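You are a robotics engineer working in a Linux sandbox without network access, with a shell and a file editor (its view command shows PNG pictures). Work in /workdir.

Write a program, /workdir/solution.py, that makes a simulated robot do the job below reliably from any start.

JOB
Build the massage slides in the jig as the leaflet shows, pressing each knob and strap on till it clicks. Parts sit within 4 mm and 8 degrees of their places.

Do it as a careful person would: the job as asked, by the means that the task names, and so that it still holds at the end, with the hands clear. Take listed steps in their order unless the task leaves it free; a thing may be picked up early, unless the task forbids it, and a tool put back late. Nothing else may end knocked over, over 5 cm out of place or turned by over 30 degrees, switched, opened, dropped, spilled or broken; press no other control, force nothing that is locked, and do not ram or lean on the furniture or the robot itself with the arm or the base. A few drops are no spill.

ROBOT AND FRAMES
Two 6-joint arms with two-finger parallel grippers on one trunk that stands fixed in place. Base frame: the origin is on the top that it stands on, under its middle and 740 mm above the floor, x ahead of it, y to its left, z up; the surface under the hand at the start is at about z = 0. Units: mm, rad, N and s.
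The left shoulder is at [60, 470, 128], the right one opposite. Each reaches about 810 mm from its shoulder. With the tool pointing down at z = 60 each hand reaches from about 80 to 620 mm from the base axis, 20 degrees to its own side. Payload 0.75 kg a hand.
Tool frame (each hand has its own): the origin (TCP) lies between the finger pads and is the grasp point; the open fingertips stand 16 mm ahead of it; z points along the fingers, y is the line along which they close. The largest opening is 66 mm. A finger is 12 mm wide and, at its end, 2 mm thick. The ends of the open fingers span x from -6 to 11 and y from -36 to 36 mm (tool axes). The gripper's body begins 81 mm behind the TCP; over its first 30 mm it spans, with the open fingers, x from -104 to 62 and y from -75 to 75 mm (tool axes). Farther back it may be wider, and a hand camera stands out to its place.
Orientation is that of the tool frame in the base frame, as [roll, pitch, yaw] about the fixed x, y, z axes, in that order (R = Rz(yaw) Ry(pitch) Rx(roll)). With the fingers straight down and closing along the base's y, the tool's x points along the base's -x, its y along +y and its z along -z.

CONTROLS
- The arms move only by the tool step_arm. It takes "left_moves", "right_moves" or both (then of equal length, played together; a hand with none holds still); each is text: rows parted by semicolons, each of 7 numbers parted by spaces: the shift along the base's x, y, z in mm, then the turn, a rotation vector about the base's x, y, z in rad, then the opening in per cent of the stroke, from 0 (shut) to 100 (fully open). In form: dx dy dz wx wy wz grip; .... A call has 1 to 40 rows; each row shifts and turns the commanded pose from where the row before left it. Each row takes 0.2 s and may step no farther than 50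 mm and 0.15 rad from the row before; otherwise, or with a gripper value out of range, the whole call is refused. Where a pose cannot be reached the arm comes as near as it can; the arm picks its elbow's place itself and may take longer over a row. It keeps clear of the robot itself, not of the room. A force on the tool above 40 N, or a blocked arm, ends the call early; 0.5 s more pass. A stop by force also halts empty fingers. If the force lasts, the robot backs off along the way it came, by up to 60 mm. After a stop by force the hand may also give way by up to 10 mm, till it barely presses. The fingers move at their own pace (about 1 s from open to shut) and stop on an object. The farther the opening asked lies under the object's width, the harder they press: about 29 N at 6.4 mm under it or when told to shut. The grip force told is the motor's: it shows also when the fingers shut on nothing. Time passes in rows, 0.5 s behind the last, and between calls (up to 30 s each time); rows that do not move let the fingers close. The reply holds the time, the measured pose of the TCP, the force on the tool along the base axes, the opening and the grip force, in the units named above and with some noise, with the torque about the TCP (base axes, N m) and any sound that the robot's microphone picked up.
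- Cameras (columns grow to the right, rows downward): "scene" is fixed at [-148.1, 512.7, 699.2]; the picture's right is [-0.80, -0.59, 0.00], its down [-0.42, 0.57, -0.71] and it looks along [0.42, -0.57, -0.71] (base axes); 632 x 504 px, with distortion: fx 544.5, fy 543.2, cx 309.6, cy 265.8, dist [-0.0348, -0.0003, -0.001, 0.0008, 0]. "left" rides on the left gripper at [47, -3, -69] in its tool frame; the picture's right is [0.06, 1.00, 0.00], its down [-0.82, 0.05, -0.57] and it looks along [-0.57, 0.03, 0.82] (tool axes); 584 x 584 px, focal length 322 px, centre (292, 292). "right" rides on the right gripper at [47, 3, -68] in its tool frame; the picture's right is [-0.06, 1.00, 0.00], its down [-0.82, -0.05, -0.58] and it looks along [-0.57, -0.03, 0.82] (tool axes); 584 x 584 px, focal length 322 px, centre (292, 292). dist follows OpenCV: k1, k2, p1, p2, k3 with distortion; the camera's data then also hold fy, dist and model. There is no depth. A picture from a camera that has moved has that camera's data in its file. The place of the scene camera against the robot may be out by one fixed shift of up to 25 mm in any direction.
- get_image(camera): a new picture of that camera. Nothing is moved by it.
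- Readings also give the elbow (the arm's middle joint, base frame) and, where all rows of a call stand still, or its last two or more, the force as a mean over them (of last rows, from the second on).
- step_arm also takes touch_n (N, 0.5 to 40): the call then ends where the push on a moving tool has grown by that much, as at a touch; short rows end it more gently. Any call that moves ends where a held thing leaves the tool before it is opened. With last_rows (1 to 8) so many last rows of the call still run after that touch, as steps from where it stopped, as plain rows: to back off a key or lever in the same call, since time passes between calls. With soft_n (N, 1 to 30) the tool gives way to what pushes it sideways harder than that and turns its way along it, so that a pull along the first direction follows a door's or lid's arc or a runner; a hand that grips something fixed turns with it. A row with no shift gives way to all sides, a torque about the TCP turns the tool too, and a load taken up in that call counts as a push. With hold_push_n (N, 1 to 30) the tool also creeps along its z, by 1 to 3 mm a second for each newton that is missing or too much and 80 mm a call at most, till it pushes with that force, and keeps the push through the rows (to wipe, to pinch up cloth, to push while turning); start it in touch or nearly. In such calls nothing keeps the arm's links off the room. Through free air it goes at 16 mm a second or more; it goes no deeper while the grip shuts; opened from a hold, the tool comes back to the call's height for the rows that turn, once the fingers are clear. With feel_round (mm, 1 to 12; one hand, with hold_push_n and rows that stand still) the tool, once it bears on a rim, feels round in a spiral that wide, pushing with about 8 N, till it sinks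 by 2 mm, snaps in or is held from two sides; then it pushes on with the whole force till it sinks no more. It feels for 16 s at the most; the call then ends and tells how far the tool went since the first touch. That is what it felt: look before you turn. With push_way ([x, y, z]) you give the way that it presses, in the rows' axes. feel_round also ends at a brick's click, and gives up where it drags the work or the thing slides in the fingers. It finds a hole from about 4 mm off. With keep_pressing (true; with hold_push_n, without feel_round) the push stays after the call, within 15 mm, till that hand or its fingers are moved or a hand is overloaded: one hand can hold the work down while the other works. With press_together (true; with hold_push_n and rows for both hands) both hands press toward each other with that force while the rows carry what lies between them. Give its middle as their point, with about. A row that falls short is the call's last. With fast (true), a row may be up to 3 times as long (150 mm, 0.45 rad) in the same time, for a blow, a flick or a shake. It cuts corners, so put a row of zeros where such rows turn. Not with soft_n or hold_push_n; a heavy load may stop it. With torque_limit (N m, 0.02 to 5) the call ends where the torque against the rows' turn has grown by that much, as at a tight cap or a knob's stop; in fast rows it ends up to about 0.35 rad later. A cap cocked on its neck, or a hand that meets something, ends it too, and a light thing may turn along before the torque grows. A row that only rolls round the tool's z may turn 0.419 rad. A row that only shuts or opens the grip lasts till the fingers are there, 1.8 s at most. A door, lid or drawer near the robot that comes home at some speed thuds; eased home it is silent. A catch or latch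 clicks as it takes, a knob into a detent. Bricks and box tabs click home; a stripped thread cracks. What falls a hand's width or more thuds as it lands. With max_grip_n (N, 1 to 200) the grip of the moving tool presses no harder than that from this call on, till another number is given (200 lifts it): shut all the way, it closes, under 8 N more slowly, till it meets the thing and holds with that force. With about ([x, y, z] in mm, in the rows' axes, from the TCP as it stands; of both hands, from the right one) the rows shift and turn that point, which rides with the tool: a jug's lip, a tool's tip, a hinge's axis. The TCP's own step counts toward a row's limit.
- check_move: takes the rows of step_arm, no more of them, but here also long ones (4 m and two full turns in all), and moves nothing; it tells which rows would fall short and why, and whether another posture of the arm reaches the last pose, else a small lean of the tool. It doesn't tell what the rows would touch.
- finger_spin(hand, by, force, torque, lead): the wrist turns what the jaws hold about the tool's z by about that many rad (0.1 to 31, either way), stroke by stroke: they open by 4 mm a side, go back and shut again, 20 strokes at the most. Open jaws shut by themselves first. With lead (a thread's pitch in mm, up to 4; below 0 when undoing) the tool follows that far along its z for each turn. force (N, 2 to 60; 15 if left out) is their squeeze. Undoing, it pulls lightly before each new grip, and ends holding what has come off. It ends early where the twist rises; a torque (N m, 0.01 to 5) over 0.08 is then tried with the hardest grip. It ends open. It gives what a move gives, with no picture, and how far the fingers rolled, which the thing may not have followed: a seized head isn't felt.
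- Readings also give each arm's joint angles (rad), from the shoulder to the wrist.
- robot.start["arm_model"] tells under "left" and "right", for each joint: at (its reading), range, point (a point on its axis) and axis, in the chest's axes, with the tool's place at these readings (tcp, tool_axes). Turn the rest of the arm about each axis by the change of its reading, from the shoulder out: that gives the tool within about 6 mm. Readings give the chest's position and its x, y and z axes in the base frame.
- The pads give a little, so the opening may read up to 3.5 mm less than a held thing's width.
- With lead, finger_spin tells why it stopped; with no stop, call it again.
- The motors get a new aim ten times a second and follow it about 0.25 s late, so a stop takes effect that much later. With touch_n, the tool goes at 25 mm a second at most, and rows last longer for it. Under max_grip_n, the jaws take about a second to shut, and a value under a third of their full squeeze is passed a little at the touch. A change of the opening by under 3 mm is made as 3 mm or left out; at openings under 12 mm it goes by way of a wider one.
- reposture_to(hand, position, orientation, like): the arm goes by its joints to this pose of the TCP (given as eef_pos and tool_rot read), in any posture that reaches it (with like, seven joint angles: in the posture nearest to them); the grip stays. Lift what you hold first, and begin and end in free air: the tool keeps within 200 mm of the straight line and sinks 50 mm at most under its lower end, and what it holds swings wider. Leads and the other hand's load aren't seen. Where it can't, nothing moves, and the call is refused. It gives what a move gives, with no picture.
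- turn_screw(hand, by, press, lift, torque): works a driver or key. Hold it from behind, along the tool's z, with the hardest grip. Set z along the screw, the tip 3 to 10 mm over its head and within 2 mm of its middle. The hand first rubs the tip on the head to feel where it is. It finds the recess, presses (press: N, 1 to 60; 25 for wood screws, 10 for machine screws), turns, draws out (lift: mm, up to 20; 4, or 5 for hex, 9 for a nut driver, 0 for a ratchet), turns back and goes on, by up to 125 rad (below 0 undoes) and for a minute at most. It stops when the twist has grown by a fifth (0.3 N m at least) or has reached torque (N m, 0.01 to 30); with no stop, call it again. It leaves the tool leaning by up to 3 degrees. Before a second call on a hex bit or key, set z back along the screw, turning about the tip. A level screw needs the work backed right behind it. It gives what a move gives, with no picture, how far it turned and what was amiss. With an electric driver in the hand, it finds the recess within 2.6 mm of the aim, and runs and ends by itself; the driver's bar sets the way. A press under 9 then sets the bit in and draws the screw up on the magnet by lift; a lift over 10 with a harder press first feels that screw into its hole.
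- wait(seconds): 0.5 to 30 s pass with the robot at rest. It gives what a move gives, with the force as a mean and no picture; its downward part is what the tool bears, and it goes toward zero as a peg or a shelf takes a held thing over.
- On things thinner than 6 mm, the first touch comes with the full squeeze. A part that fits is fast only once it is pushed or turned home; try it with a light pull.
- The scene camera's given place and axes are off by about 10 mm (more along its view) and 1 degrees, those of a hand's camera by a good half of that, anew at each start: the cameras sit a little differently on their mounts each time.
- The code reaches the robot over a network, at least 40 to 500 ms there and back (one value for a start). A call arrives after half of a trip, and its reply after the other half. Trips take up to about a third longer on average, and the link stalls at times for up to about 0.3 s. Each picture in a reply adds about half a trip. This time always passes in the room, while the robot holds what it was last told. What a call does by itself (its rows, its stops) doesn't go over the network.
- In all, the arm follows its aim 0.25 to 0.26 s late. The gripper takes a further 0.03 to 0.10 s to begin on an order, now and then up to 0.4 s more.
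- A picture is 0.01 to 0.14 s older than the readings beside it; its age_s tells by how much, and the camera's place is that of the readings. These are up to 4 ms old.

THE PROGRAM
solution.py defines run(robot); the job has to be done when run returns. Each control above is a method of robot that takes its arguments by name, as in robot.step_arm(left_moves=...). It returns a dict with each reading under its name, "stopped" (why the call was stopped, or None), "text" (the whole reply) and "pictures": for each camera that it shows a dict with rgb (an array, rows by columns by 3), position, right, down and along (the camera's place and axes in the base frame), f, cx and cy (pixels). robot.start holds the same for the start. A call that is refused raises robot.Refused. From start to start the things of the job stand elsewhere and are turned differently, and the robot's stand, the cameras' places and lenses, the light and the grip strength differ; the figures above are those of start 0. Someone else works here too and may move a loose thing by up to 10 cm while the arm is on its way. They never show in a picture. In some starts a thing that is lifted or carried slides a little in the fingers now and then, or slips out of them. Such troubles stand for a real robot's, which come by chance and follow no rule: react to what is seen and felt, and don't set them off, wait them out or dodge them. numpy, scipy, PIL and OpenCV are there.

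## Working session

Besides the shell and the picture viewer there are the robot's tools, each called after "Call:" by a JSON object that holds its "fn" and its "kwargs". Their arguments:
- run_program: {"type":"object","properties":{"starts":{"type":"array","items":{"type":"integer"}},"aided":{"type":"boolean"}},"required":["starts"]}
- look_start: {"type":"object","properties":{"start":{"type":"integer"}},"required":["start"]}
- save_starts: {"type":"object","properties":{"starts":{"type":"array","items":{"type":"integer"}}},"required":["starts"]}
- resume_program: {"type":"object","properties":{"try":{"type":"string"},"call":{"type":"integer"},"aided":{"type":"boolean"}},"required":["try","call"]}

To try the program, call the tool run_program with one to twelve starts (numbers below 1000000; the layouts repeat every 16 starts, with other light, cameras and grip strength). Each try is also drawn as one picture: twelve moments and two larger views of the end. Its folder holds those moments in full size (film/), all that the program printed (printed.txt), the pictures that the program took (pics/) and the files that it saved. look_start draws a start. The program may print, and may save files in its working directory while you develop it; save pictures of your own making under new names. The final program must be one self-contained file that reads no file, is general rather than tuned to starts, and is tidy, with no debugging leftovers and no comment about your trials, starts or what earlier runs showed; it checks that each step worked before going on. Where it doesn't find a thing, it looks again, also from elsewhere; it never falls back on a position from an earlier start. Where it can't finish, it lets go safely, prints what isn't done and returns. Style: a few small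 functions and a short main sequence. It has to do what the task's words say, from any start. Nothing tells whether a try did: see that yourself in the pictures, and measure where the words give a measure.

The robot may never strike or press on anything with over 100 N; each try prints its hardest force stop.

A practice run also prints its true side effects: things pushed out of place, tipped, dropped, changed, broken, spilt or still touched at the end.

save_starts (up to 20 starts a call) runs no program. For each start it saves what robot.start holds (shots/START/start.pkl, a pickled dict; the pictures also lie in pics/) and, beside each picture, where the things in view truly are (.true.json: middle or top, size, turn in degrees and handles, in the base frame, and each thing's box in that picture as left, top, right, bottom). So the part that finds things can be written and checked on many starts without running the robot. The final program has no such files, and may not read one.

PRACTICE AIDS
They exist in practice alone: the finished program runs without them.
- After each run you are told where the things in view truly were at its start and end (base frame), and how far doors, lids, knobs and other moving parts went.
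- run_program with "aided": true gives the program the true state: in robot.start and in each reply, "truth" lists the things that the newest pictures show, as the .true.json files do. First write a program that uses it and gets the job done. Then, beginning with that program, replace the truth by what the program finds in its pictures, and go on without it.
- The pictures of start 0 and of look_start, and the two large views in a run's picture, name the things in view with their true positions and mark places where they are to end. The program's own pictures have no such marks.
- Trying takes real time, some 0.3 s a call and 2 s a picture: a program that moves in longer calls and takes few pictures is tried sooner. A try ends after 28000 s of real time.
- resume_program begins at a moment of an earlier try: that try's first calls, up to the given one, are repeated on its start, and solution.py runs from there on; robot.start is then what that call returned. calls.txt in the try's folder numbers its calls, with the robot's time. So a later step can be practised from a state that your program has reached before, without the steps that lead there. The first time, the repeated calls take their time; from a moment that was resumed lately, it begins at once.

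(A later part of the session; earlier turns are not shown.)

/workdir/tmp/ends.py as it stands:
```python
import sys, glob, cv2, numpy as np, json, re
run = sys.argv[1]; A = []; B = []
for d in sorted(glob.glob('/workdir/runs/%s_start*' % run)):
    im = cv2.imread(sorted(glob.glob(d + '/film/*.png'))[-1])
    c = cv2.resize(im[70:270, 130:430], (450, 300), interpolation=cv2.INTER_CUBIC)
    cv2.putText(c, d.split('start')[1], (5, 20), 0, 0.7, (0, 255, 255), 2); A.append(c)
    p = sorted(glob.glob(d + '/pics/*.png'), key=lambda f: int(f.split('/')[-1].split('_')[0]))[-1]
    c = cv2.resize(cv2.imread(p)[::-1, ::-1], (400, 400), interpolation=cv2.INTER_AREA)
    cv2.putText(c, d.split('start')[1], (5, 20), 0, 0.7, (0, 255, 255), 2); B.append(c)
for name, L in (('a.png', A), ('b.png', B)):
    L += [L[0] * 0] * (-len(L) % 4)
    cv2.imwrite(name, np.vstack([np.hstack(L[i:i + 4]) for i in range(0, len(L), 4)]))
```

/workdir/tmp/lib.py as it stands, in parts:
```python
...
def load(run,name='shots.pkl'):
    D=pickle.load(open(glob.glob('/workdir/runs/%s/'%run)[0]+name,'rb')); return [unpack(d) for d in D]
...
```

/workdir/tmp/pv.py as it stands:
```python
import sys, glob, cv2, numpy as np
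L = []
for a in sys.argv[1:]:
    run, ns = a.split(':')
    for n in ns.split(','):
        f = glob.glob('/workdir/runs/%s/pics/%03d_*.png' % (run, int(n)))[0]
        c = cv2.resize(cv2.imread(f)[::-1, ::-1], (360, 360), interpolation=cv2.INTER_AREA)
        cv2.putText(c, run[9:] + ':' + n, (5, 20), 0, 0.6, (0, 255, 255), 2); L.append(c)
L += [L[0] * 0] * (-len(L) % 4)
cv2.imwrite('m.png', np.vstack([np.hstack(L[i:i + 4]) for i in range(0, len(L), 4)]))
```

View /workdir/tmp/m.png

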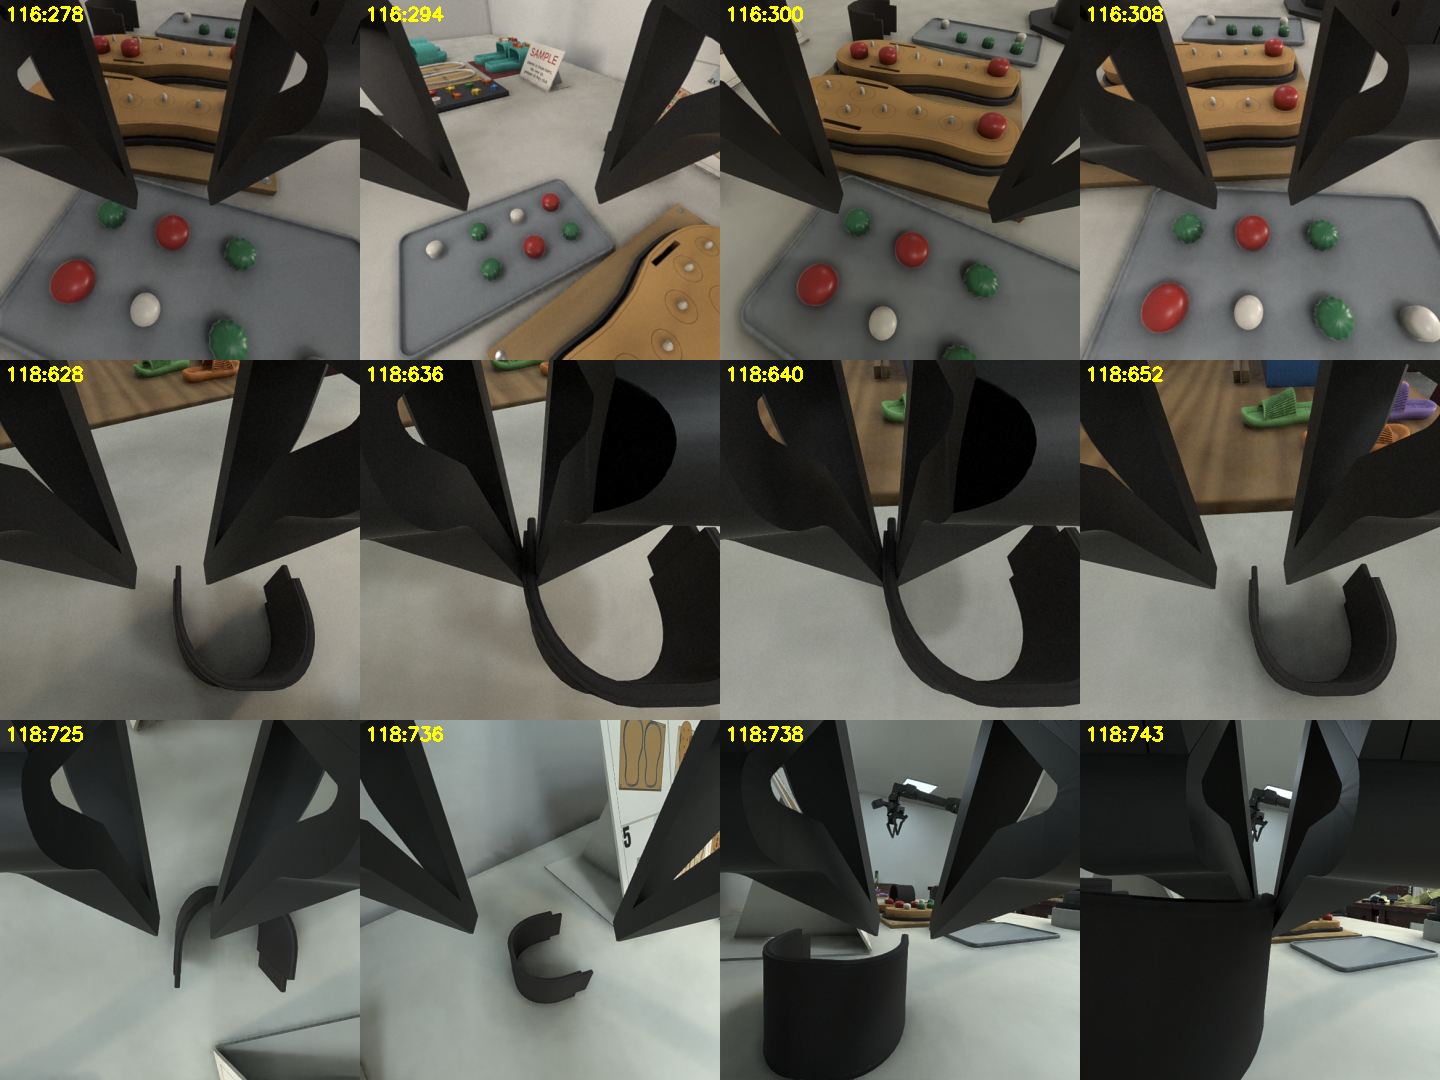

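Call:
{"fn": "run_program", "kwargs": {"starts": [124,125,126,127,140,141,142,143,133,134,130,131]}}

```text
start 124: the program ran to its end; ended at 1827 s after 774 calls; force stops 0; side effects: none; picture: runs/030_start124/film.png
truly, at the start (base frame, mm): left-foot massage sole middle [327.0, 230.0, 15.0], turned 47.0 degrees; right-foot massage sole middle [183.0, -601.0, 15.0], turned -81.0 degrees; large red knob middle [378.0, -3.0, 12.0], turned -93.0 degrees; ribbed green knob middle [426.0, -5.0, 11.0], turned -93.0 degrees; small white knob middle [380.0, 45.0, 11.0], turned -93.0 degrees; ribbed green knob middle [332.0, 48.0, 11.0], turned -93.0 degrees; large red knob middle [282.0, 2.0, 12.0], turned -93.0 degrees; ribbed green knob middle [330.0, 0.0, 11.0], turned -93.0 degrees; large red knob middle [428.0, 43.0, 12.0], turned -93.0 degrees; small white knob middle [284.0, 50.0, 11.0], turned -93.0 degrees; sandal strap middle [558.0, 98.0, 26.0], turned -71.0 degrees; large red knob middle [319.0, -424.0, 12.0], turned -95.0 degrees; ribbed green knob middle [228.0, -368.0, 11.0], turned -95.0 degrees; small white knob middle [224.0, -416.0, 11.0], turned -95.0 degrees; ribbed green knob middle [276.0, -372.0, 11.0], turned -95.0 degrees; large red knob middle [272.0, -420.0, 12.0], turned -95.0 degrees
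truly, at the end (base frame, mm): left-foot massage sole middle [319.0, -145.0, 24.0], turned -90.0 degrees; right-foot massage sole middle [319.0, -257.0, 24.0], turned -90.0 degrees; ribbed green knob middle [328.0, -141.0, 39.0], turned -107.0 degrees; large red knob middle [225.0, -145.0, 39.0], turned -96.0 degrees; ribbed green knob middle [261.0, -145.0, 39.0], turned -109.0 degrees; small white knob middle [295.0, -149.0, 38.0], turned -109.0 degrees; sandal strap middle [360.0, -145.0, 53.0], turned -90.0 degrees; large red knob middle [362.0, -240.0, 39.0], turned -77.0 degrees; ribbed green knob middle [261.0, -257.0, 39.0], turned -79.0 degrees; small white knob middle [295.0, -253.0, 38.0], turned 174.0 degrees; ribbed green knob middle [328.0, -261.0, 39.0], turned -94.0 degrees; large red knob middle [225.0, -257.0, 39.0], turned -64.0 degrees; small white knob middle [399.0, -276.0, 38.0], turned -50.0 degrees; sandal strap middle [360.0, -257.0, 53.0], turned -90.0 degrees; heart charm middle [264.0, 465.0, 15.0], turned -110.0 degrees; star charm middle [316.0, 465.0, 15.0], turned -65.0 degrees
Both slides are built.

start 125: the program ran to its end; ended at 1632 s after 778 calls; force stops 0; side effects: none; picture: runs/030_start125/film.png
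truly, at the start (base frame, mm): left-foot massage sole middle [179.0, 201.0, 15.0], turned 115.0 degrees; right-foot massage sole middle [371.0, -615.0, 15.0], turned -50.0 degrees; large red knob middle [258.0, -9.0, 12.0], turned -79.0 degrees; ribbed green knob middle [305.0, 0.0, 11.0], turned -79.0 degrees; small white knob middle [249.0, 38.0, 11.0], turned -79.0 degrees; ribbed green knob middle [202.0, 28.0, 11.0], turned -79.0 degrees; large red knob middle [164.0, -28.0, 12.0], turned -79.0 degrees; ribbed green knob middle [211.0, -19.0, 11.0], turned -79.0 degrees; large red knob middle [296.0, 47.0, 12.0], turned -79.0 degrees; small white knob middle [155.0, 19.0, 11.0], turned -79.0 degrees; sandal strap middle [407.0, 192.0, 26.0], turned -124.0 degrees; large red knob middle [372.0, -434.0, 12.0], turned -96.0 degrees; ribbed green knob middle [281.0, -377.0, 11.0], turned -96.0 degrees; small white knob middle [276.0, -425.0, 11.0], turned -96.0 degrees; ribbed green knob middle [329.0, -382.0, 11.0], turned -96.0 degrees; large red knob middle [324.0, -429.0, 12.0], turned -96.0 degrees
truly, at the end (base frame, mm): left-foot massage sole middle [319.0, -145.0, 24.0], turned -90.0 degrees; right-foot massage sole middle [319.0, -255.0, 24.0], turned -90.0 degrees; ribbed green knob middle [362.0, -127.0, 39.0], turned -77.0 degrees; ribbed green knob middle [261.0, -145.0, 39.0], turned -109.0 degrees; large red knob middle [225.0, -145.0, 39.0], turned -93.0 degrees; sandal strap middle [360.0, -144.0, 53.0], turned 90.0 degrees; large red knob middle [362.0, -238.0, 39.0], turned -67.0 degrees; ribbed green knob middle [261.0, -255.0, 39.0], turned -64.0 degrees; small white knob middle [295.0, -251.0, 38.0], turned -67.0 degrees; ribbed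 green knob middle [328.0, -259.0, 39.0], turned -80.0 degrees; large red knob middle [225.0, -255.0, 39.0], turned -51.0 degrees; sandal strap middle [360.0, -255.0, 53.0], turned 90.0 degrees; heart charm middle [264.0, 465.0, 15.0], turned -110.0 degrees; star charm middle [316.0, 465.0, 15.0], turned -65.0 degrees; flower charm middle [215.0, 465.0, 15.0], turned -165.0 degrees; leaf charm middle [365.0, 465.0, 15.0], turned -75.0 degrees
Trying again: the left sole is not where it was.
Both slides are built.

start 126: the program ran to its end; ended at 1861 s after 862 calls; force stops 0; side effects: none; picture: runs/030_start126/film.png
truly, at the start (base frame, mm): left-foot massage sole middle [409.0, 108.0, 15.0], turned -82.0 degrees; right-foot massage sole middle [205.0, -749.0, 15.0], turned -139.0 degrees; large red knob middle [330.0, -87.0, 12.0], turned -82.0 degrees; ribbed green knob middle [378.0, -80.0, 11.0], turned -82.0 degrees; small white knob middle [324.0, -39.0, 11.0], turned -82.0 degrees; ribbed green knob middle [276.0, -45.0, 11.0], turned -82.0 degrees; large red knob middle [235.0, -99.0, 12.0], turned -82.0 degrees; ribbed green knob middle [283.0, -93.0, 11.0], turned -82.0 degrees; large red knob middle [371.0, -33.0, 12.0], turned -82.0 degrees; small white knob middle [229.0, -51.0, 11.0], turned -82.0 degrees; sandal strap middle [561.0, -22.0, 26.0], turned 80.0 degrees; large red knob middle [319.0, -547.0, 12.0], turned -95.0 degrees; ribbed green knob middle [228.0, -490.0, 11.0], turned -95.0 degrees; small white knob middle [223.0, -538.0, 11.0], turned -95.0 degrees; ribbed green knob middle [275.0, -495.0, 11.0], turned -95.0 degrees; large red knob middle [271.0, -542.0, 12.0], turned -95.0 degrees
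truly, at the end (base frame, mm): left-foot massage sole middle [320.0, -245.0, 24.0], turned -90.0 degrees; right-foot massage sole middle [321.0, -357.0, 24.0], turned -90.0 degrees; small white knob middle [400.0, -226.0, 38.0], turned 163.0 degrees; ribbed green knob middle [262.0, -245.0, 39.0], turned -96.0 degrees; large red knob middle [226.0, -245.0, 39.0], turned -82.0 degrees; ribbed green knob middle [329.0, -240.0, 39.0], turned -113.0 degrees; large red knob middle [404.0, -260.0, 39.0], turned -111.0 degrees; small white knob middle [296.0, -249.0, 38.0], turned -111.0 degrees; sandal strap middle [361.0, -244.0, 53.0], turned 90.0 degrees; large red knob middle [405.0, -341.0, 39.0], turned -63.0 degrees; small white knob middle [297.0, -353.0, 38.0], turned -155.0 degrees; ribbed green knob middle [263.0, -357.0, 39.0], turned -67.0 degrees; ribbed green knob middle [330.0, -361.0, 39.0], turned -62.0 degrees; large red knob middle [227.0, -356.0, 39.0], turned -68.0 degrees; small white knob middle [401.0, -375.0, 38.0], turned -35.0 degrees; sandal strap middle [362.0, -357.0, 53.0], turned 90.0 degrees
Trying again: the white knob did not click.
Both slides are built.

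start 127: the program ran to its end; ended at 1419 s after 672 calls; force stops 0; side effects: none; picture: runs/030_start127/film.png
truly, at the start (base frame, mm): left-foot massage sole middle [339.0, 378.0, 15.0], turned -97.0 degrees; right-foot massage sole middle [348.0, -432.0, 15.0], turned 89.0 degrees; large red knob middle [316.0, 180.0, 12.0], turned -85.0 degrees; ribbed green knob middle [364.0, 184.0, 11.0], turned -85.0 degrees; small white knob middle [312.0, 228.0, 11.0], turned -85.0 degrees; ribbed green knob middle [264.0, 224.0, 11.0], turned -85.0 degrees; large red knob middle [220.0, 172.0, 12.0], turned -85.0 degrees; ribbed green knob middle [268.0, 176.0, 11.0], turned -85.0 degrees; large red knob middle [360.0, 232.0, 12.0], turned -85.0 degrees; small white knob middle [216.0, 220.0, 11.0], turned -85.0 degrees; sandal strap middle [451.0, 162.0, 26.0], turned 2.0 degrees; large red knob middle [319.0, -231.0, 12.0], turned -76.0 degrees; ribbed green knob middle [214.0, -207.0, 11.0], turned -76.0 degrees; small white knob middle [226.0, -254.0, 11.0], turned -76.0 degrees; ribbed green knob middle [261.0, -196.0, 11.0], turned -76.0 degrees; large red knob middle [273.0, -242.0, 12.0], turned -76.0 degrees
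truly, at the end (base frame, mm): left-foot massage sole middle [319.0, 57.0, 24.0], turned -90.0 degrees; right-foot massage sole middle [319.0, -57.0, 24.0], turned -90.0 degrees; large red knob middle [362.0, 40.0, 39.0], turned -102.0 degrees; small white knob middle [399.0, 75.0, 38.0], turned -85.0 degrees; ribbed green knob middle [261.0, 57.0, 39.0], turned -83.0 degrees; large red knob middle [225.0, 56.0, 39.0], turned -86.0 degrees; ribbed green knob middle [328.0, 61.0, 39.0], turned -86.0 degrees; large red knob middle [403.0, 41.0, 39.0], turned -86.0 degrees; small white knob middle [295.0, 53.0, 38.0], turned -71.0 degrees; sandal strap middle [360.0, 57.0, 53.0], turned 90.0 degrees; ribbed green knob middle [261.0, -57.0, 39.0], turned -93.0 degrees; small white knob middle [295.0, -53.0, 38.0], turned -92.0 degrees; ribbed green knob middle [328.0, -61.0, 39.0], turned -63.0 degrees; large red knob middle [225.0, -57.0, 39.0], turned -60.0 degrees; large red knob middle [403.0, -41.0, 39.0], turned -77.0 degrees; small white knob middle [399.0, -75.0, 38.0], turned -61.0 degrees
Both slides are built.

start 140: the program ran to its end; ended at 1782 s after 775 calls; force stops 0; side effects: none; picture: runs/030_start140/film.png
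truly, at the start (base frame, mm): left-foot massage sole middle [327.0, 230.0, 15.0], turned 47.0 degrees; right-foot massage sole middle [183.0, -601.0, 15.0], turned -81.0 degrees; large red knob middle [378.0, -3.0, 12.0], turned -93.0 degrees; ribbed green knob middle [426.0, -5.0, 11.0], turned -93.0 degrees; small white knob middle [380.0, 45.0, 11.0], turned -93.0 degrees; ribbed green knob middle [332.0, 48.0, 11.0], turned -93.0 degrees; large red knob middle [282.0, 2.0, 12.0], turned -93.0 degrees; ribbed green knob middle [330.0, 0.0, 11.0], turned -93.0 degrees; large red knob middle [428.0, 43.0, 12.0], turned -93.0 degrees; small white knob middle [284.0, 50.0, 11.0], turned -93.0 degrees; sandal strap middle [558.0, 98.0, 26.0], turned -71.0 degrees; large red knob middle [319.0, -424.0, 12.0], turned -95.0 degrees; ribbed green knob middle [228.0, -368.0, 11.0], turned -95.0 degrees; small white knob middle [224.0, -416.0, 11.0], turned -95.0 degrees; ribbed green knob middle [276.0, -372.0, 11.0], turned -95.0 degrees; large red knob middle [272.0, -420.0, 12.0], turned -95.0 degrees
truly, at the end (base frame, mm): left-foot massage sole middle [320.0, -145.0, 24.0], turned -90.0 degrees; right-foot massage sole middle [321.0, -257.0, 24.0], turned -90.0 degrees; ribbed green knob middle [363.0, -128.0, 39.0], turned -77.0 degrees; ribbed green knob middle [329.0, -141.0, 39.0], turned 134.0 degrees; large red knob middle [226.0, -145.0, 39.0], turned -93.0 degrees; ribbed green knob middle [262.0, -145.0, 39.0], turned -109.0 degrees; large red knob middle [404.0, -161.0, 39.0], turned -151.0 degrees; small white knob middle [296.0, -149.0, 38.0], turned -109.0 degrees; sandal strap middle [361.0, -145.0, 53.0], turned -90.0 degrees; large red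 knob middle [364.0, -240.0, 39.0], turned -79.0 degrees; ribbed green knob middle [263.0, -257.0, 39.0], turned -80.0 degrees; small white knob middle [297.0, -253.0, 38.0], turned 174.0 degrees; ribbed green knob middle [330.0, -261.0, 39.0], turned -96.0 degrees; large red knob middle [227.0, -257.0, 39.0], turned -65.0 degrees; small white knob middle [401.0, -275.0, 38.0], turned -48.0 degrees; sandal strap middle [362.0, -257.0, 53.0], turned 90.0 degrees
Both slides are built.

start 141: the program ran to its end; ended at 1381 s after 754 calls; force stops 0; side effects: none; picture: runs/030_start141/film.png
truly, at the start (base frame, mm): left-foot massage sole middle [179.0, 201.0, 15.0], turned 115.0 degrees; right-foot massage sole middle [371.0, -615.0, 15.0], turned -50.0 degrees; large red knob middle [258.0, -9.0, 12.0], turned -79.0 degrees; ribbed green knob middle [305.0, 0.0, 11.0], turned -79.0 degrees; small white knob middle [249.0, 38.0, 11.0], turned -79.0 degrees; ribbed green knob middle [202.0, 28.0, 11.0], turned -79.0 degrees; large red knob middle [164.0, -28.0, 12.0], turned -79.0 degrees; ribbed green knob middle [211.0, -19.0, 11.0], turned -79.0 degrees; large red knob middle [296.0, 47.0, 12.0], turned -79.0 degrees; small white knob middle [155.0, 19.0, 11.0], turned -79.0 degrees; sandal strap middle [407.0, 192.0, 26.0], turned -124.0 degrees; large red knob middle [372.0, -434.0, 12.0], turned -96.0 degrees; ribbed green knob middle [281.0, -377.0, 11.0], turned -96.0 degrees; small white knob middle [276.0, -425.0, 11.0], turned -96.0 degrees; ribbed green knob middle [329.0, -382.0, 11.0], turned -96.0 degrees; large red knob middle [324.0, -429.0, 12.0], turned -96.0 degrees
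truly, at the end (base frame, mm): left-foot massage sole middle [320.0, -145.0, 24.0], turned -90.0 degrees; right-foot massage sole middle [319.0, -257.0, 24.0], turned -90.0 degrees; ribbed green knob middle [262.0, -145.0, 39.0], turned -109.0 degrees; large red knob middle [226.0, -145.0, 39.0], turned -93.0 degrees; ribbed green knob middle [329.0, -141.0, 39.0], turned -125.0 degrees; small white knob middle [296.0, -149.0, 38.0], turned -112.0 degrees; sandal strap middle [361.0, -145.0, 53.0], turned 90.0 degrees; ribbed green knob middle [261.0, -257.0, 39.0], turned -64.0 degrees; small white knob middle [295.0, -253.0, 38.0], turned -65.0 degrees; ribbed green knob middle [328.0, -261.0, 39.0], turned -78.0 degrees; large red knob middle [225.0, -257.0, 39.0], turned -64.0 degrees; large red knob middle [403.0, -241.0, 39.0], turned -83.0 degrees; small white knob middle [399.0, -275.0, 38.0], turned -67.0 degrees; sandal strap middle [360.0, -257.0, 53.0], turned 90.0 degrees; heart charm middle [264.0, 465.0, 15.0], turned -110.0 degrees; star charm middle [316.0, 465.0, 15.0], turned -65.0 degrees
Both slides are built.

start 142: the program ran to its end; ended at 1622 s after 875 calls; force stops 0; side effects: none; picture: runs/030_start142/film.png
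truly, at the start (base frame, mm): left-foot massage sole middle [409.0, 108.0, 15.0], turned -82.0 degrees; right-foot massage sole middle [205.0, -749.0, 15.0], turned -139.0 degrees; large red knob middle [330.0, -86.0, 12.0], turned -82.0 degrees; ribbed green knob middle [378.0, -80.0, 11.0], turned -82.0 degrees; small white knob middle [324.0, -39.0, 11.0], turned -82.0 degrees; ribbed green knob middle [276.0, -45.0, 11.0], turned -82.0 degrees; large red knob middle [235.0, -99.0, 12.0], turned -82.0 degrees; ribbed green knob middle [283.0, -93.0, 11.0], turned -82.0 degrees; large red knob middle [371.0, -33.0, 12.0], turned -82.0 degrees; small white knob middle [229.0, -51.0, 11.0], turned -82.0 degrees; sandal strap middle [561.0, -22.0, 26.0], turned 80.0 degrees; large red knob middle [319.0, -547.0, 12.0], turned -95.0 degrees; ribbed green knob middle [228.0, -490.0, 11.0], turned -95.0 degrees; small white knob middle [223.0, -538.0, 11.0], turned -95.0 degrees; ribbed green knob middle [275.0, -495.0, 11.0], turned -95.0 degrees; large red knob middle [271.0, -542.0, 12.0], turned -95.0 degrees
truly, at the end (base frame, mm): left-foot massage sole middle [320.0, -244.0, 24.0], turned -90.0 degrees; right-foot massage sole middle [321.0, -355.0, 24.0], turned -90.0 degrees; ribbed green knob middle [262.0, -244.0, 39.0], turned -98.0 degrees; large red knob middle [226.0, -245.0, 39.0], turned -98.0 degrees; ribbed green knob middle [329.0, -240.0, 39.0], turned -112.0 degrees; small white knob middle [296.0, -248.0, 38.0], turned -112.0 degrees; sandal strap middle [361.0, -244.0, 53.0], turned 90.0 degrees; large red knob middle [364.0, -338.0, 39.0], turned -50.0 degrees; ribbed green knob middle [263.0, -355.0, 39.0], turned -67.0 degrees;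 small white knob middle [297.0, -351.0, 38.0], turned -158.0 degrees; ribbed green knob middle [330.0, -359.0, 39.0], turned -67.0 degrees; large red knob middle [227.0, -355.0, 39.0], turned -50.0 degrees; large red knob middle [405.0, -339.0, 39.0], turned -81.0 degrees; small white knob middle [401.0, -373.0, 38.0], turned -39.0 degrees; sandal strap middle [362.0, -355.0, 53.0], turned 90.0 degrees; right knob tray middle [296.0, -520.0, 4.0], turned -95.0 degrees
Trying again: the white knob did not click.
Both slides are built.

start 143: the program ran to its end; ended at 1432 s after 720 calls; force stops 0; side effects: none; picture: runs/030_start143/film.png
truly, at the start (base frame, mm): left-foot massage sole middle [339.0, 378.0, 15.0], turned -97.0 degrees; right-foot massage sole middle [348.0, -432.0, 15.0], turned 89.0 degrees; large red knob middle [316.0, 180.0, 12.0], turned -85.0 degrees; ribbed green knob middle [364.0, 184.0, 11.0], turned -85.0 degrees; small white knob middle [312.0, 228.0, 11.0], turned -85.0 degrees; ribbed green knob middle [264.0, 224.0, 11.0], turned -85.0 degrees; large red knob middle [220.0, 172.0, 12.0], turned -85.0 degrees; ribbed green knob middle [268.0, 176.0, 11.0], turned -85.0 degrees; large red knob middle [360.0, 232.0, 12.0], turned -85.0 degrees; small white knob middle [216.0, 220.0, 11.0], turned -85.0 degrees; sandal strap middle [451.0, 162.0, 26.0], turned 2.0 degrees; large red knob middle [319.0, -231.0, 12.0], turned -76.0 degrees; ribbed green knob middle [214.0, -207.0, 11.0], turned -76.0 degrees; small white knob middle [226.0, -254.0, 11.0], turned -76.0 degrees; ribbed green knob middle [261.0, -196.0, 11.0], turned -76.0 degrees; large red knob middle [273.0, -242.0, 12.0], turned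 -76.0 degrees
truly, at the end (base frame, mm): left-foot massage sole middle [319.0, 57.0, 24.0], turned -90.0 degrees; right-foot massage sole middle [321.0, -55.0, 24.0], turned -90.0 degrees; small white knob middle [399.0, 75.0, 38.0], turned -85.0 degrees; ribbed green knob middle [261.0, 57.0, 39.0], turned -85.0 degrees; large red knob middle [225.0, 57.0, 39.0], turned -85.0 degrees; ribbed green knob middle [328.0, 61.0, 39.0], turned -86.0 degrees; large red knob middle [403.0, 41.0, 39.0], turned -89.0 degrees; small white knob middle [295.0, 53.0, 38.0], turned -69.0 degrees; sandal strap middle [360.0, 57.0, 53.0], turned 91.0 degrees; ribbed green knob middle [263.0, -56.0, 39.0], turned -91.0 degrees; small white knob middle [297.0, -52.0, 38.0], turned -76.0 degrees; ribbed green knob middle [330.0, -60.0, 39.0], turned -62.0 degrees; large red knob middle [227.0, -56.0, 39.0], turned -61.0 degrees; large red knob middle [405.0, -40.0, 39.0], turned -77.0 degrees; small white knob middle [401.0, -74.0, 38.0], turned -62.0 degrees; sandal strap middle [362.0, -56.0, 53.0], turned -90.0 degrees
Both slides are built.

start 133: the program ran to its end; ended at 1389 s after 702 calls; force stops 0; side effects: none; picture: runs/030_start133/film.png
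truly, at the start (base frame, mm): left-foot massage sole middle [296.0, 90.0, 15.0], turned -70.0 degrees; right-foot massage sole middle [217.0, -741.0, 15.0], turned 35.0 degrees; large red knob middle [266.0, -117.0, 12.0], turned -84.0 degrees; ribbed green knob middle [314.0, -112.0, 11.0], turned -84.0 degrees; small white knob middle [261.0, -69.0, 11.0], turned -84.0 degrees; ribbed green knob middle [213.0, -75.0, 11.0], turned -84.0 degrees; large red knob middle [171.0, -128.0, 12.0], turned -84.0 degrees; ribbed green knob middle [218.0, -122.0, 11.0], turned -84.0 degrees; large red knob middle [309.0, -64.0, 12.0], turned -84.0 degrees; small white knob middle [165.0, -80.0, 11.0], turned -84.0 degrees; sandal strap middle [546.0, 51.0, 26.0], turned 91.0 degrees; large red knob middle [348.0, -527.0, 12.0], turned -92.0 degrees; ribbed green knob middle [253.0, -477.0, 11.0], turned -92.0 degrees; small white knob middle [252.0, -525.0, 11.0], turned -92.0 degrees; ribbed green knob middle [301.0, -478.0, 11.0], turned -92.0 degrees; large red knob middle [300.0, -526.0, 12.0], turned -92.0 degrees
truly, at the end (base frame, mm): left-foot massage sole middle [320.0, -244.0, 24.0], turned -91.0 degrees; right-foot massage sole middle [320.0, -355.0, 24.0], turned -90.0 degrees; large red knob middle [362.0, -261.0, 39.0], turned -113.0 degrees; ribbed green knob middle [262.0, -243.0, 39.0], turned -113.0 degrees; large red knob middle [226.0, -243.0, 39.0], turned -97.0 degrees; ribbed green knob middle [329.0, -240.0, 39.0], turned -129.0 degrees; small white knob middle [296.0, -248.0, 38.0], turned -114.0 degrees; sandal strap middle [361.0, -244.0, 53.0], turned -90.0 degrees; ribbed green knob middle [262.0, -355.0, 39.0], turned -62.0 degrees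; small white knob middle [296.0, -351.0, 38.0], turned -45.0 degrees; ribbed green knob middle [329.0, -359.0, 39.0], turned -61.0 degrees; large red knob middle [226.0, -355.0, 39.0], turned -44.0 degrees; ribbed green knob middle [363.0, -372.0, 39.0], turned -47.0 degrees; large red knob middle [404.0, -339.0, 39.0], turned -62.0 degrees; small white knob middle [400.0, -373.0, 38.0], turned -46.0 degrees; sandal strap middle [361.0, -355.0, 53.0], turned -90.0 degrees
Trying again: the right sole is not where it was.
Both slides are built.

start 134: the program ran to its end; ended at 1473 s after 729 calls; force stops 0; side effects: none; picture: runs/030_start134/film.png
truly, at the start (base frame, mm): left-foot massage sole middle [386.0, 217.0, 15.0], turned -34.0 degrees; right-foot massage sole middle [245.0, -644.0, 15.0], turned 79.0 degrees; large red knob middle [299.0, -21.0, 12.0], turned -88.0 degrees; ribbed green knob middle [347.0, -18.0, 11.0], turned -88.0 degrees; small white knob middle [297.0, 27.0, 11.0], turned -88.0 degrees; ribbed green knob middle [249.0, 25.0, 11.0], turned -88.0 degrees; large red knob middle [203.0, -25.0, 12.0], turned -88.0 degrees; ribbed green knob middle [251.0, -23.0, 11.0], turned -88.0 degrees; large red knob middle [345.0, 30.0, 12.0], turned -88.0 degrees; small white knob middle [201.0, 23.0, 11.0], turned -88.0 degrees; sandal strap middle [571.0, 166.0, 26.0], turned 156.0 degrees; large red knob middle [343.0, -422.0, 12.0], turned -83.0 degrees; ribbed green knob middle [242.0, -386.0, 11.0], turned -83.0 degrees; small white knob middle [247.0, -434.0, 11.0], turned -83.0 degrees; ribbed green knob middle [289.0, -380.0, 11.0], turned -83.0 degrees; large red knob middle [295.0, -428.0, 12.0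], turned -83.0 degrees
truly, at the end (base frame, mm): left-foot massage sole middle [320.0, -145.0, 24.0], turned -90.0 degrees; right-foot massage sole middle [319.0, -257.0, 24.0], turned -90.0 degrees; small white knob middle [400.0, -127.0, 38.0], turned -85.0 degrees; ribbed green knob middle [329.0, -141.0, 39.0], turned -115.0 degrees; large red knob middle [226.0, -145.0, 39.0], turned -100.0 degrees; ribbed green knob middle [262.0, -145.0, 39.0], turned -101.0 degrees; large red knob middle [404.0, -161.0, 39.0], turned 120.0 degrees; small white knob middle [296.0, -149.0, 38.0], turned -116.0 degrees; sandal strap middle [361.0, -145.0, 53.0], turned 90.0 degrees; ribbed green knob middle [261.0, -257.0, 39.0], turned -67.0 degrees; small white knob middle [295.0, -253.0, 38.0], turned -54.0 degrees; ribbed green knob middle [328.0, -261.0, 39.0], turned -68.0 degrees; large red knob middle [225.0, -257.0, 39.0], turned -53.0 degrees; large red knob middle [403.0, -241.0, 39.0], turned -70.0 degrees; sandal strap middle [360.0, -257.0, 53.0], turned 90.0 degrees; leaf charm middle [365.0, 465.0, 15.0], turned -75.0 degrees
Both slides are built.

start 130: the program ran to its end; ended at 1519 s after 771 calls; force stops 0; side effects: none; picture: runs/030_start130/film.png
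truly, at the start (base frame, mm): left-foot massage sole middle [125.0, 228.0, 15.0], turned -100.0 degrees; right-foot massage sole middle [333.0, -581.0, 15.0], turned -84.0 degrees; large red knob middle [326.0, 44.0, 12.0], turned -92.0 degrees; ribbed green knob middle [374.0, 43.0, 11.0], turned -92.0 degrees; small white knob middle [327.0, 92.0, 11.0], turned -92.0 degrees; ribbed green knob middle [279.0, 94.0, 11.0], turned -92.0 degrees; large red knob middle [230.0, 47.0, 12.0], turned -92.0 degrees; ribbed green knob middle [278.0, 46.0, 11.0], turned -92.0 degrees; large red knob middle [375.0, 91.0, 12.0], turned -92.0 degrees; small white knob middle [231.0, 95.0, 11.0], turned -92.0 degrees; sandal strap middle [447.0, 292.0, 26.0], turned -124.0 degrees; large red knob middle [301.0, -387.0, 12.0], turned -86.0 degrees; ribbed green knob middle [202.0, -346.0, 11.0], turned -86.0 degrees; small white knob middle [205.0, -394.0, 11.0], turned -86.0 degrees; ribbed green knob middle [250.0, -343.0, 11.0], turned -86.0 degrees; large red knob middle [253.0, -391.0, 12.0], turned -86.0 degrees
truly, at the end (base frame, mm): left-foot massage sole middle [321.0, -95.0, 24.0], turned -90.0 degrees; right-foot massage sole middle [320.0, -207.0, 24.0], turned -90.0 degrees; ribbed green knob middle [330.0, -91.0, 39.0], turned -121.0 degrees; large red knob middle [227.0, -95.0, 39.0], turned -105.0 degrees; ribbed green knob middle [263.0, -95.0, 39.0], turned -106.0 degrees; large red knob middle [405.0, -110.0, 39.0], turned -149.0 degrees; small white knob middle [297.0, -99.0, 38.0], turned -136.0 degrees; sandal strap middle [362.0, -94.0, 53.0], turned -90.0 degrees; ribbed green knob middle [262.0, -207.0, 39.0], turned -87.0 degrees; small white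 knob middle [296.0, -203.0, 38.0], turned 49.0 degrees; ribbed green knob middle [329.0, -211.0, 39.0], turned -70.0 degrees; large red knob middle [226.0, -207.0, 39.0], turned -56.0 degrees; large red knob middle [404.0, -191.0, 39.0], turned -71.0 degrees; sandal strap middle [361.0, -207.0, 53.0], turned 90.0 degrees; heart charm middle [264.0, 515.0, 15.0], turned -110.0 degrees; star charm middle [316.0, 515.0, 15.0], turned -65.0 degrees
Both slides are built.

start 131: the program ran to its end; ended at 1902 s after 793 calls; force stops 0; side effects: none; picture: runs/030_start131/film.png
truly, at the start (base frame, mm): left-foot massage sole middle [203.0, 292.0, 15.0], turned -95.0 degrees; right-foot massage sole middle [432.0, -547.0, 15.0], turned 68.0 degrees; large red knob middle [206.0, 79.0, 12.0], turned -78.0 degrees; ribbed green knob middle [253.0, 89.0, 11.0], turned -78.0 degrees; small white knob middle [197.0, 126.0, 11.0], turned -78.0 degrees; ribbed green knob middle [150.0, 116.0, 11.0], turned -78.0 degrees; large red knob middle [112.0, 60.0, 12.0], turned -78.0 degrees; ribbed green knob middle [159.0, 69.0, 11.0], turned -78.0 degrees; large red knob middle [244.0, 136.0, 12.0], turned -78.0 degrees; small white knob middle [103.0, 107.0, 11.0], turned -78.0 degrees; sandal strap middle [553.0, 211.0, 26.0], turned 172.0 degrees; large red knob middle [292.0, -357.0, 12.0], turned -69.0 degrees; ribbed green knob middle [230.0, -330.0, 11.0], turned -69.0 degrees; large red knob middle [247.0, -375.0, 12.0], turned -69.0 degrees; ribbed green knob middle [274.0, -313.0, 11.0], turned -69.0 degrees; large red knob middle [319.0, -295.0, 12.0], turned -69.0 degrees
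truly, at the end (base frame, mm): left-foot massage sole middle [321.0, -43.0, 24.0], turned -90.0 degrees; right-foot massage sole middle [320.0, -155.0, 24.0], turned -90.0 degrees; large red knob middle [364.0, -60.0, 39.0], turned -109.0 degrees; ribbed green knob middle [364.0, -26.0, 39.0], turned -79.0 degrees; ribbed green knob middle [263.0, -43.0, 39.0], turned -49.0 degrees; large red knob middle [227.0, -43.0, 39.0], turned -112.0 degrees; ribbed green knob middle [330.0, -39.0, 39.0], turned -125.0 degrees; small white knob middle [297.0, -47.0, 38.0], turned -49.0 degrees; sandal strap middle [362.0, -43.0, 53.0], turned -90.0 degrees; large red knob middle [363.0, -138.0, 39.0], turned -56.0 degrees; ribbed green knob middle [262.0, -156.0, 39.0], turned -70.0 degrees; ribbed green knob middle [330.0, -159.0, 39.0], turned -55.0 degrees; large red knob middle [226.0, -156.0, 39.0], turned -39.0 degrees; ribbed green knob middle [364.0, -172.0, 39.0], turned -55.0 degrees; small white knob middle [296.0, -151.0, 38.0], turned -53.0 degrees; sandal strap middle [361.0, -155.0, 53.0], turned 90.0 degrees
Both slides are built.
```

```bash
cd /workdir; cd tmp; python3 ends.py 030; python3 - <<'EOF'
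import glob, json
for s in (126, 142):
    L = []
    for f in sorted(glob.glob('/workdir/runs/030_start%d/pics/*.json' % s), key=lambda f: int(f.split('/')[-1].split('_')[0])):
        d = json.load(open(f)); L.append('%s:%d,%d,%d' % (f.split('/')[-1][:5], *d['position']))
    print(s, len(L)); print(' '.join(L[-62:-14]))
EOF
```

```text
126 152
464_r:325,-400,128 477_r:247,-78,138 485_r:249,-78,128 487_r:224,-267,147 491_r:223,-270,130 510_r:254,-125,140 516_r:256,-127,127 519_r:287,-257,144 522_r:285,-257,128 536_r:343,-106,141 544_r:346,-107,128 547_r:336,-262,143 550_r:335,-261,127 565_r:220,-610,131 572_r:218,-598,119 574_r:237,-376,137 577_r:238,-377,119 588_r:323,-536,140 594_r:321,-534,127 597_r:366,-404,145 600_r:365,-403,129 613_r:211,-92,141 625_r:210,-89,126 627_r:259,-274,145 632_r:259,-274,128 645_r:298,-74,141 651_r:299,-72,128 653_r:373,-261,146 656_r:373,-263,129 673_r:372,-261,131 682_r:371,-264,133 691_r:371,-264,131 703_r:370,-265,132 725_r:294,-40,148 727_r:288,-54,142 735_r:289,-53,127 737_r:381,-185,147 739_r:381,-187,131 753_r:423,-541,167 761_r:423,-543,156 766_r:218,-713,156 777_r:219,-714,164 779_r:262,-795,161 786_r:246,-764,162 789_r:506,-747,65 800_r:538,-732,66 804_r:414,-782,189 810_r:416,-783,175
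142 153
477_r:249,-81,144 483_r:248,-82,130 488_r:225,-269,146 491_r:224,-270,130 503_r:253,-127,143 515_r:254,-126,132 517_r:289,-254,147 520_r:288,-256,131 536_r:342,-109,144 544_r:344,-107,131 547_r:338,-261,146 550_r:336,-261,130 566_r:222,-608,130 572_r:216,-597,118 574_r:239,-375,135 577_r:241,-375,118 584_r:241,-375,119 601_r:323,-533,142 608_r:321,-536,129 610_r:364,-403,148 613_r:362,-401,131 628_r:211,-92,141 635_r:209,-91,131 638_r:261,-273,144 641_r:258,-276,132 657_r:297,-74,143 662_r:297,-74,130 664_r:372,-262,143 667_r:372,-263,130 680_r:371,-265,134 693_r:369,-266,135 705_r:369,-266,135 716_r:369,-266,135 739_r:301,-67,159 741_r:284,-51,144 747_r:284,-54,131 750_r:381,-183,149 754_r:381,-186,134 767_r:421,-539,170 775_r:420,-539,157 779_r:177,-711,155 790_r:177,-711,167 795_r:220,-793,161 800_r:202,-761,163 803_r:497,-595,66 814_r:517,-561,58 816_r:435,-672,190 821_r:433,-671,174
```

View /workdir/tmp/a.png

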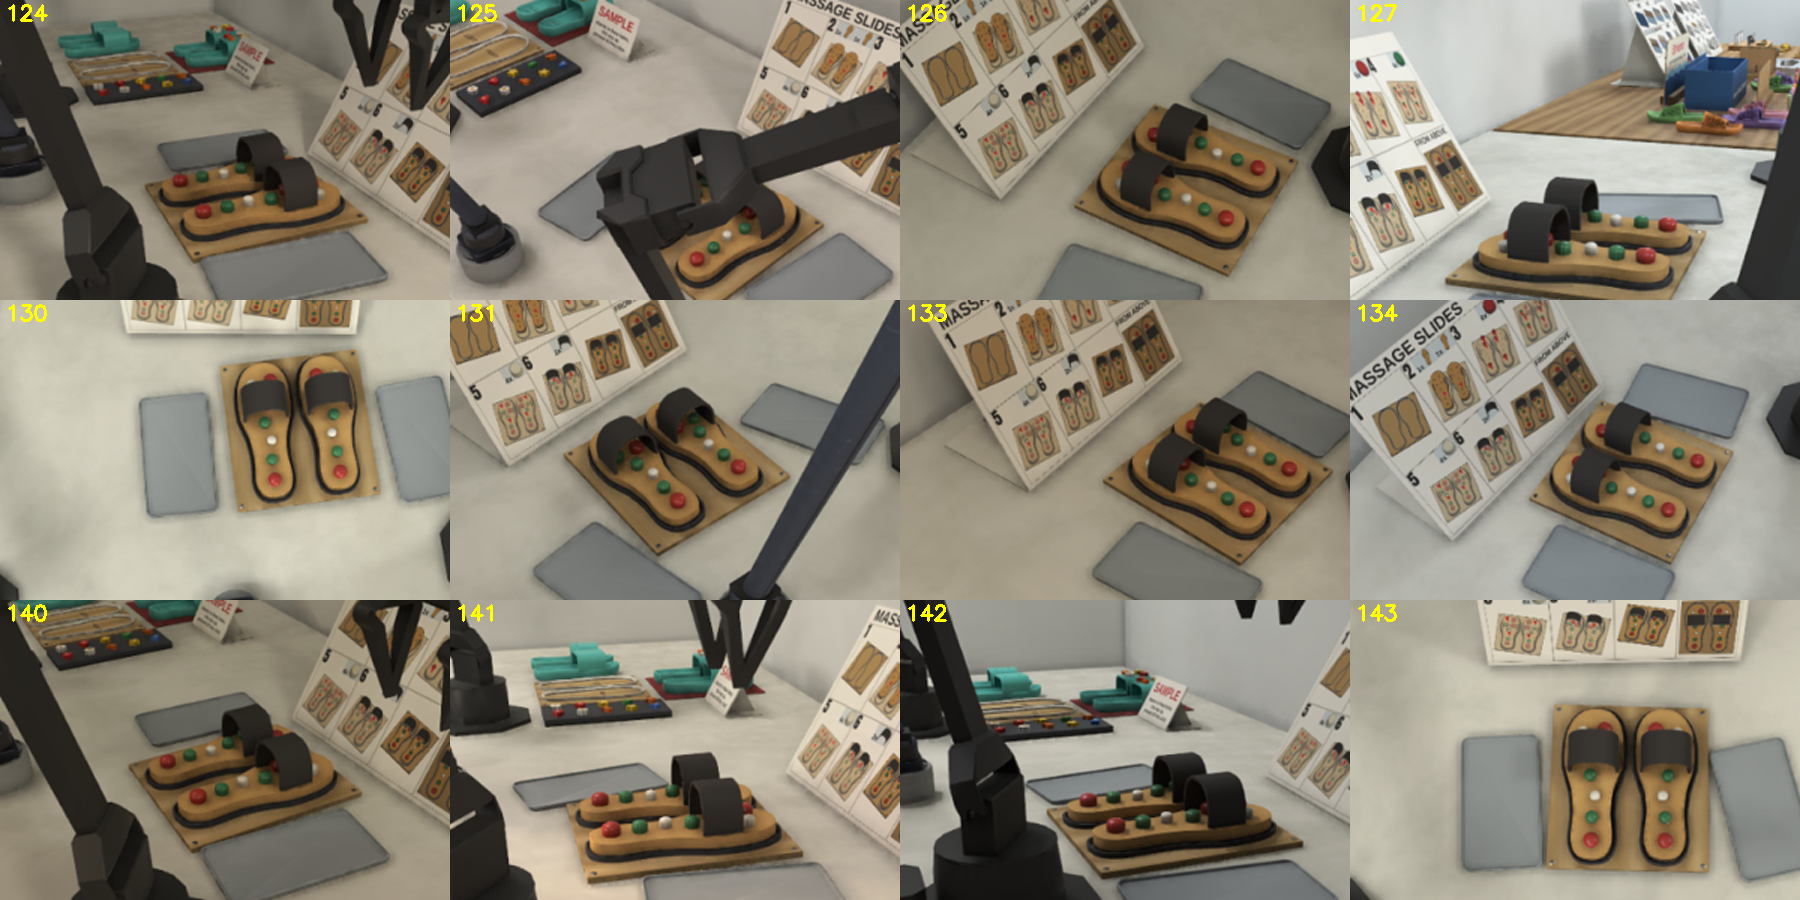

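```bash
cd /workdir/tmp; python3 - <<'EOF'
import glob, cv2, numpy as np
L = []
for run, ns in (('030_start126', (651, 656, 673, 703, 739)), ('030_start142', (662, 667, 680, 716, 754))):
    for n in ns:
        f = glob.glob('/workdir/runs/%s/pics/%03d_*.png' % (run, n))[0]
        c = cv2.imread(f)[::-1, ::-1][170:430, 162:422]
        c = cv2.resize(c, (360, 360), interpolation=cv2.INTER_CUBIC)
        cv2.putText(c, run[9:] + ':%d' % n, (5, 20), 0, 0.6, (0, 255, 255), 2); L.append(c)
cv2.imwrite('m.png', np.vstack([np.hstack(L[i:i + 5]) for i in range(0, len(L), 5)]))
EOF
grep -n "DONE 17" -B28 ../runs/028_start110/log.txt | cut -c1-170 | sed 's/  */ /g'
```

```text
369-[570 1173s] down 7.5 [-0.87 0.45 7.52] [-0.1 0.8 3.5]
370-[571 1174s] down 5.0 [-0.31 0.31 4.18] [-0.8 1.4 3.5]
371-[572 1176s] down 2.5 [0.47 0.61 3.63] [0.8 0.5 3.2]
372-[573 1177s] down 0.0 [0.41 0.89 0.53] [0.9 2.1 5. ]
373-[574 1178s] push [0.42 0.85 0.29] [0.5 0. 9.8]
374-[575 1180s] push [0.32 0.85 0.19] [ 1.4 1.8 12.9]
375-[576 1180s] push [0.38 0.83 0.01] [ 2.3 3.2 16. ]
376-[577 1181s] said: ['heard: snap']
377-[577 1181s] push [ 0.46 1.52 -0.96] [ 3.9 5.2 18.1]
378-[580 1184s] DONE 16 white knob
379-[580 1184s] plan white knob 2 cost 0.03 0.12 grip (np.int64(1), np.int64(0)) to 1 [ 393.56 -228.28 30.99] -89.78
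380-[582 1187s] lying white knob 1.0 80 [-0.57 0.23 0.04 -0. 0. 0. ] truth (array([ 6.33, 0.81, -0.09]), 0)
381-[585 1189s] gripped 15.0 [0.4 0.8 6.6] [ 0.05 -0.49 1.32 -0. 0. -0. ]
382-[587 1190s] held 1.0 [ 0.65 0.6 0.23 -0. 0. 0. ] [ 1.56 -0.05 18.33] open 15.0
383-[590 1195s] held 0.97 [ 0.04 0.04 0. -0. 0. 0. ] [ 1.51 -0.07 18.33] open 15.0
384-[590 1195s] base 1.0 143 [-0.37 0.09 0.39 0.01 -0. -0. ]
385-[594 1197s] held 1.0 [-0.01 -0.04 0. -0. 0. 0. ] [ 1.54 -0.08 18.33] open 15.0
386-[594 1197s] base 1.0 127 [-0.15 0.01 -0.43 0. -0. -0. ]
387-[595 1198s] down 9.5 [ 0.94 0.36 10.06] [1.4 0.2 2.6]
388-[596 1199s] down 7.5 [ 0.33 -0.08 7.3 ] [-0.2 0.2 1.4]
389-[597 1199s] down 5.0 [0.18 0.11 5.41] [0.9 0. 3.6]
390-[598 1200s] down 2.5 [0.46 0.58 4. ] [ 0.9 -0.1 3.6]
391-[599 1201s] down 0.0 [0.14 1.15 2.08] [1.4 2.5 4.1]
392-[600 1202s] push [-0.06 1.3 -0.22] [3.6 2.7 8.3]
393-[601 1203s] push [-0.18 1.24 -0.48] [ 1.9 3. 11.4]
394-[602 1204s] push [-0.18 1.34 -0.58] [ 0.4 0.7 12.4]
395-[603 1206s] said: ['heard: snap']
396-[603 1206s] push [ 0.03 1.67 -1.57] [ 7.7 5.8 17.5]
397:[606 1208s] DONE 17 white knob
```

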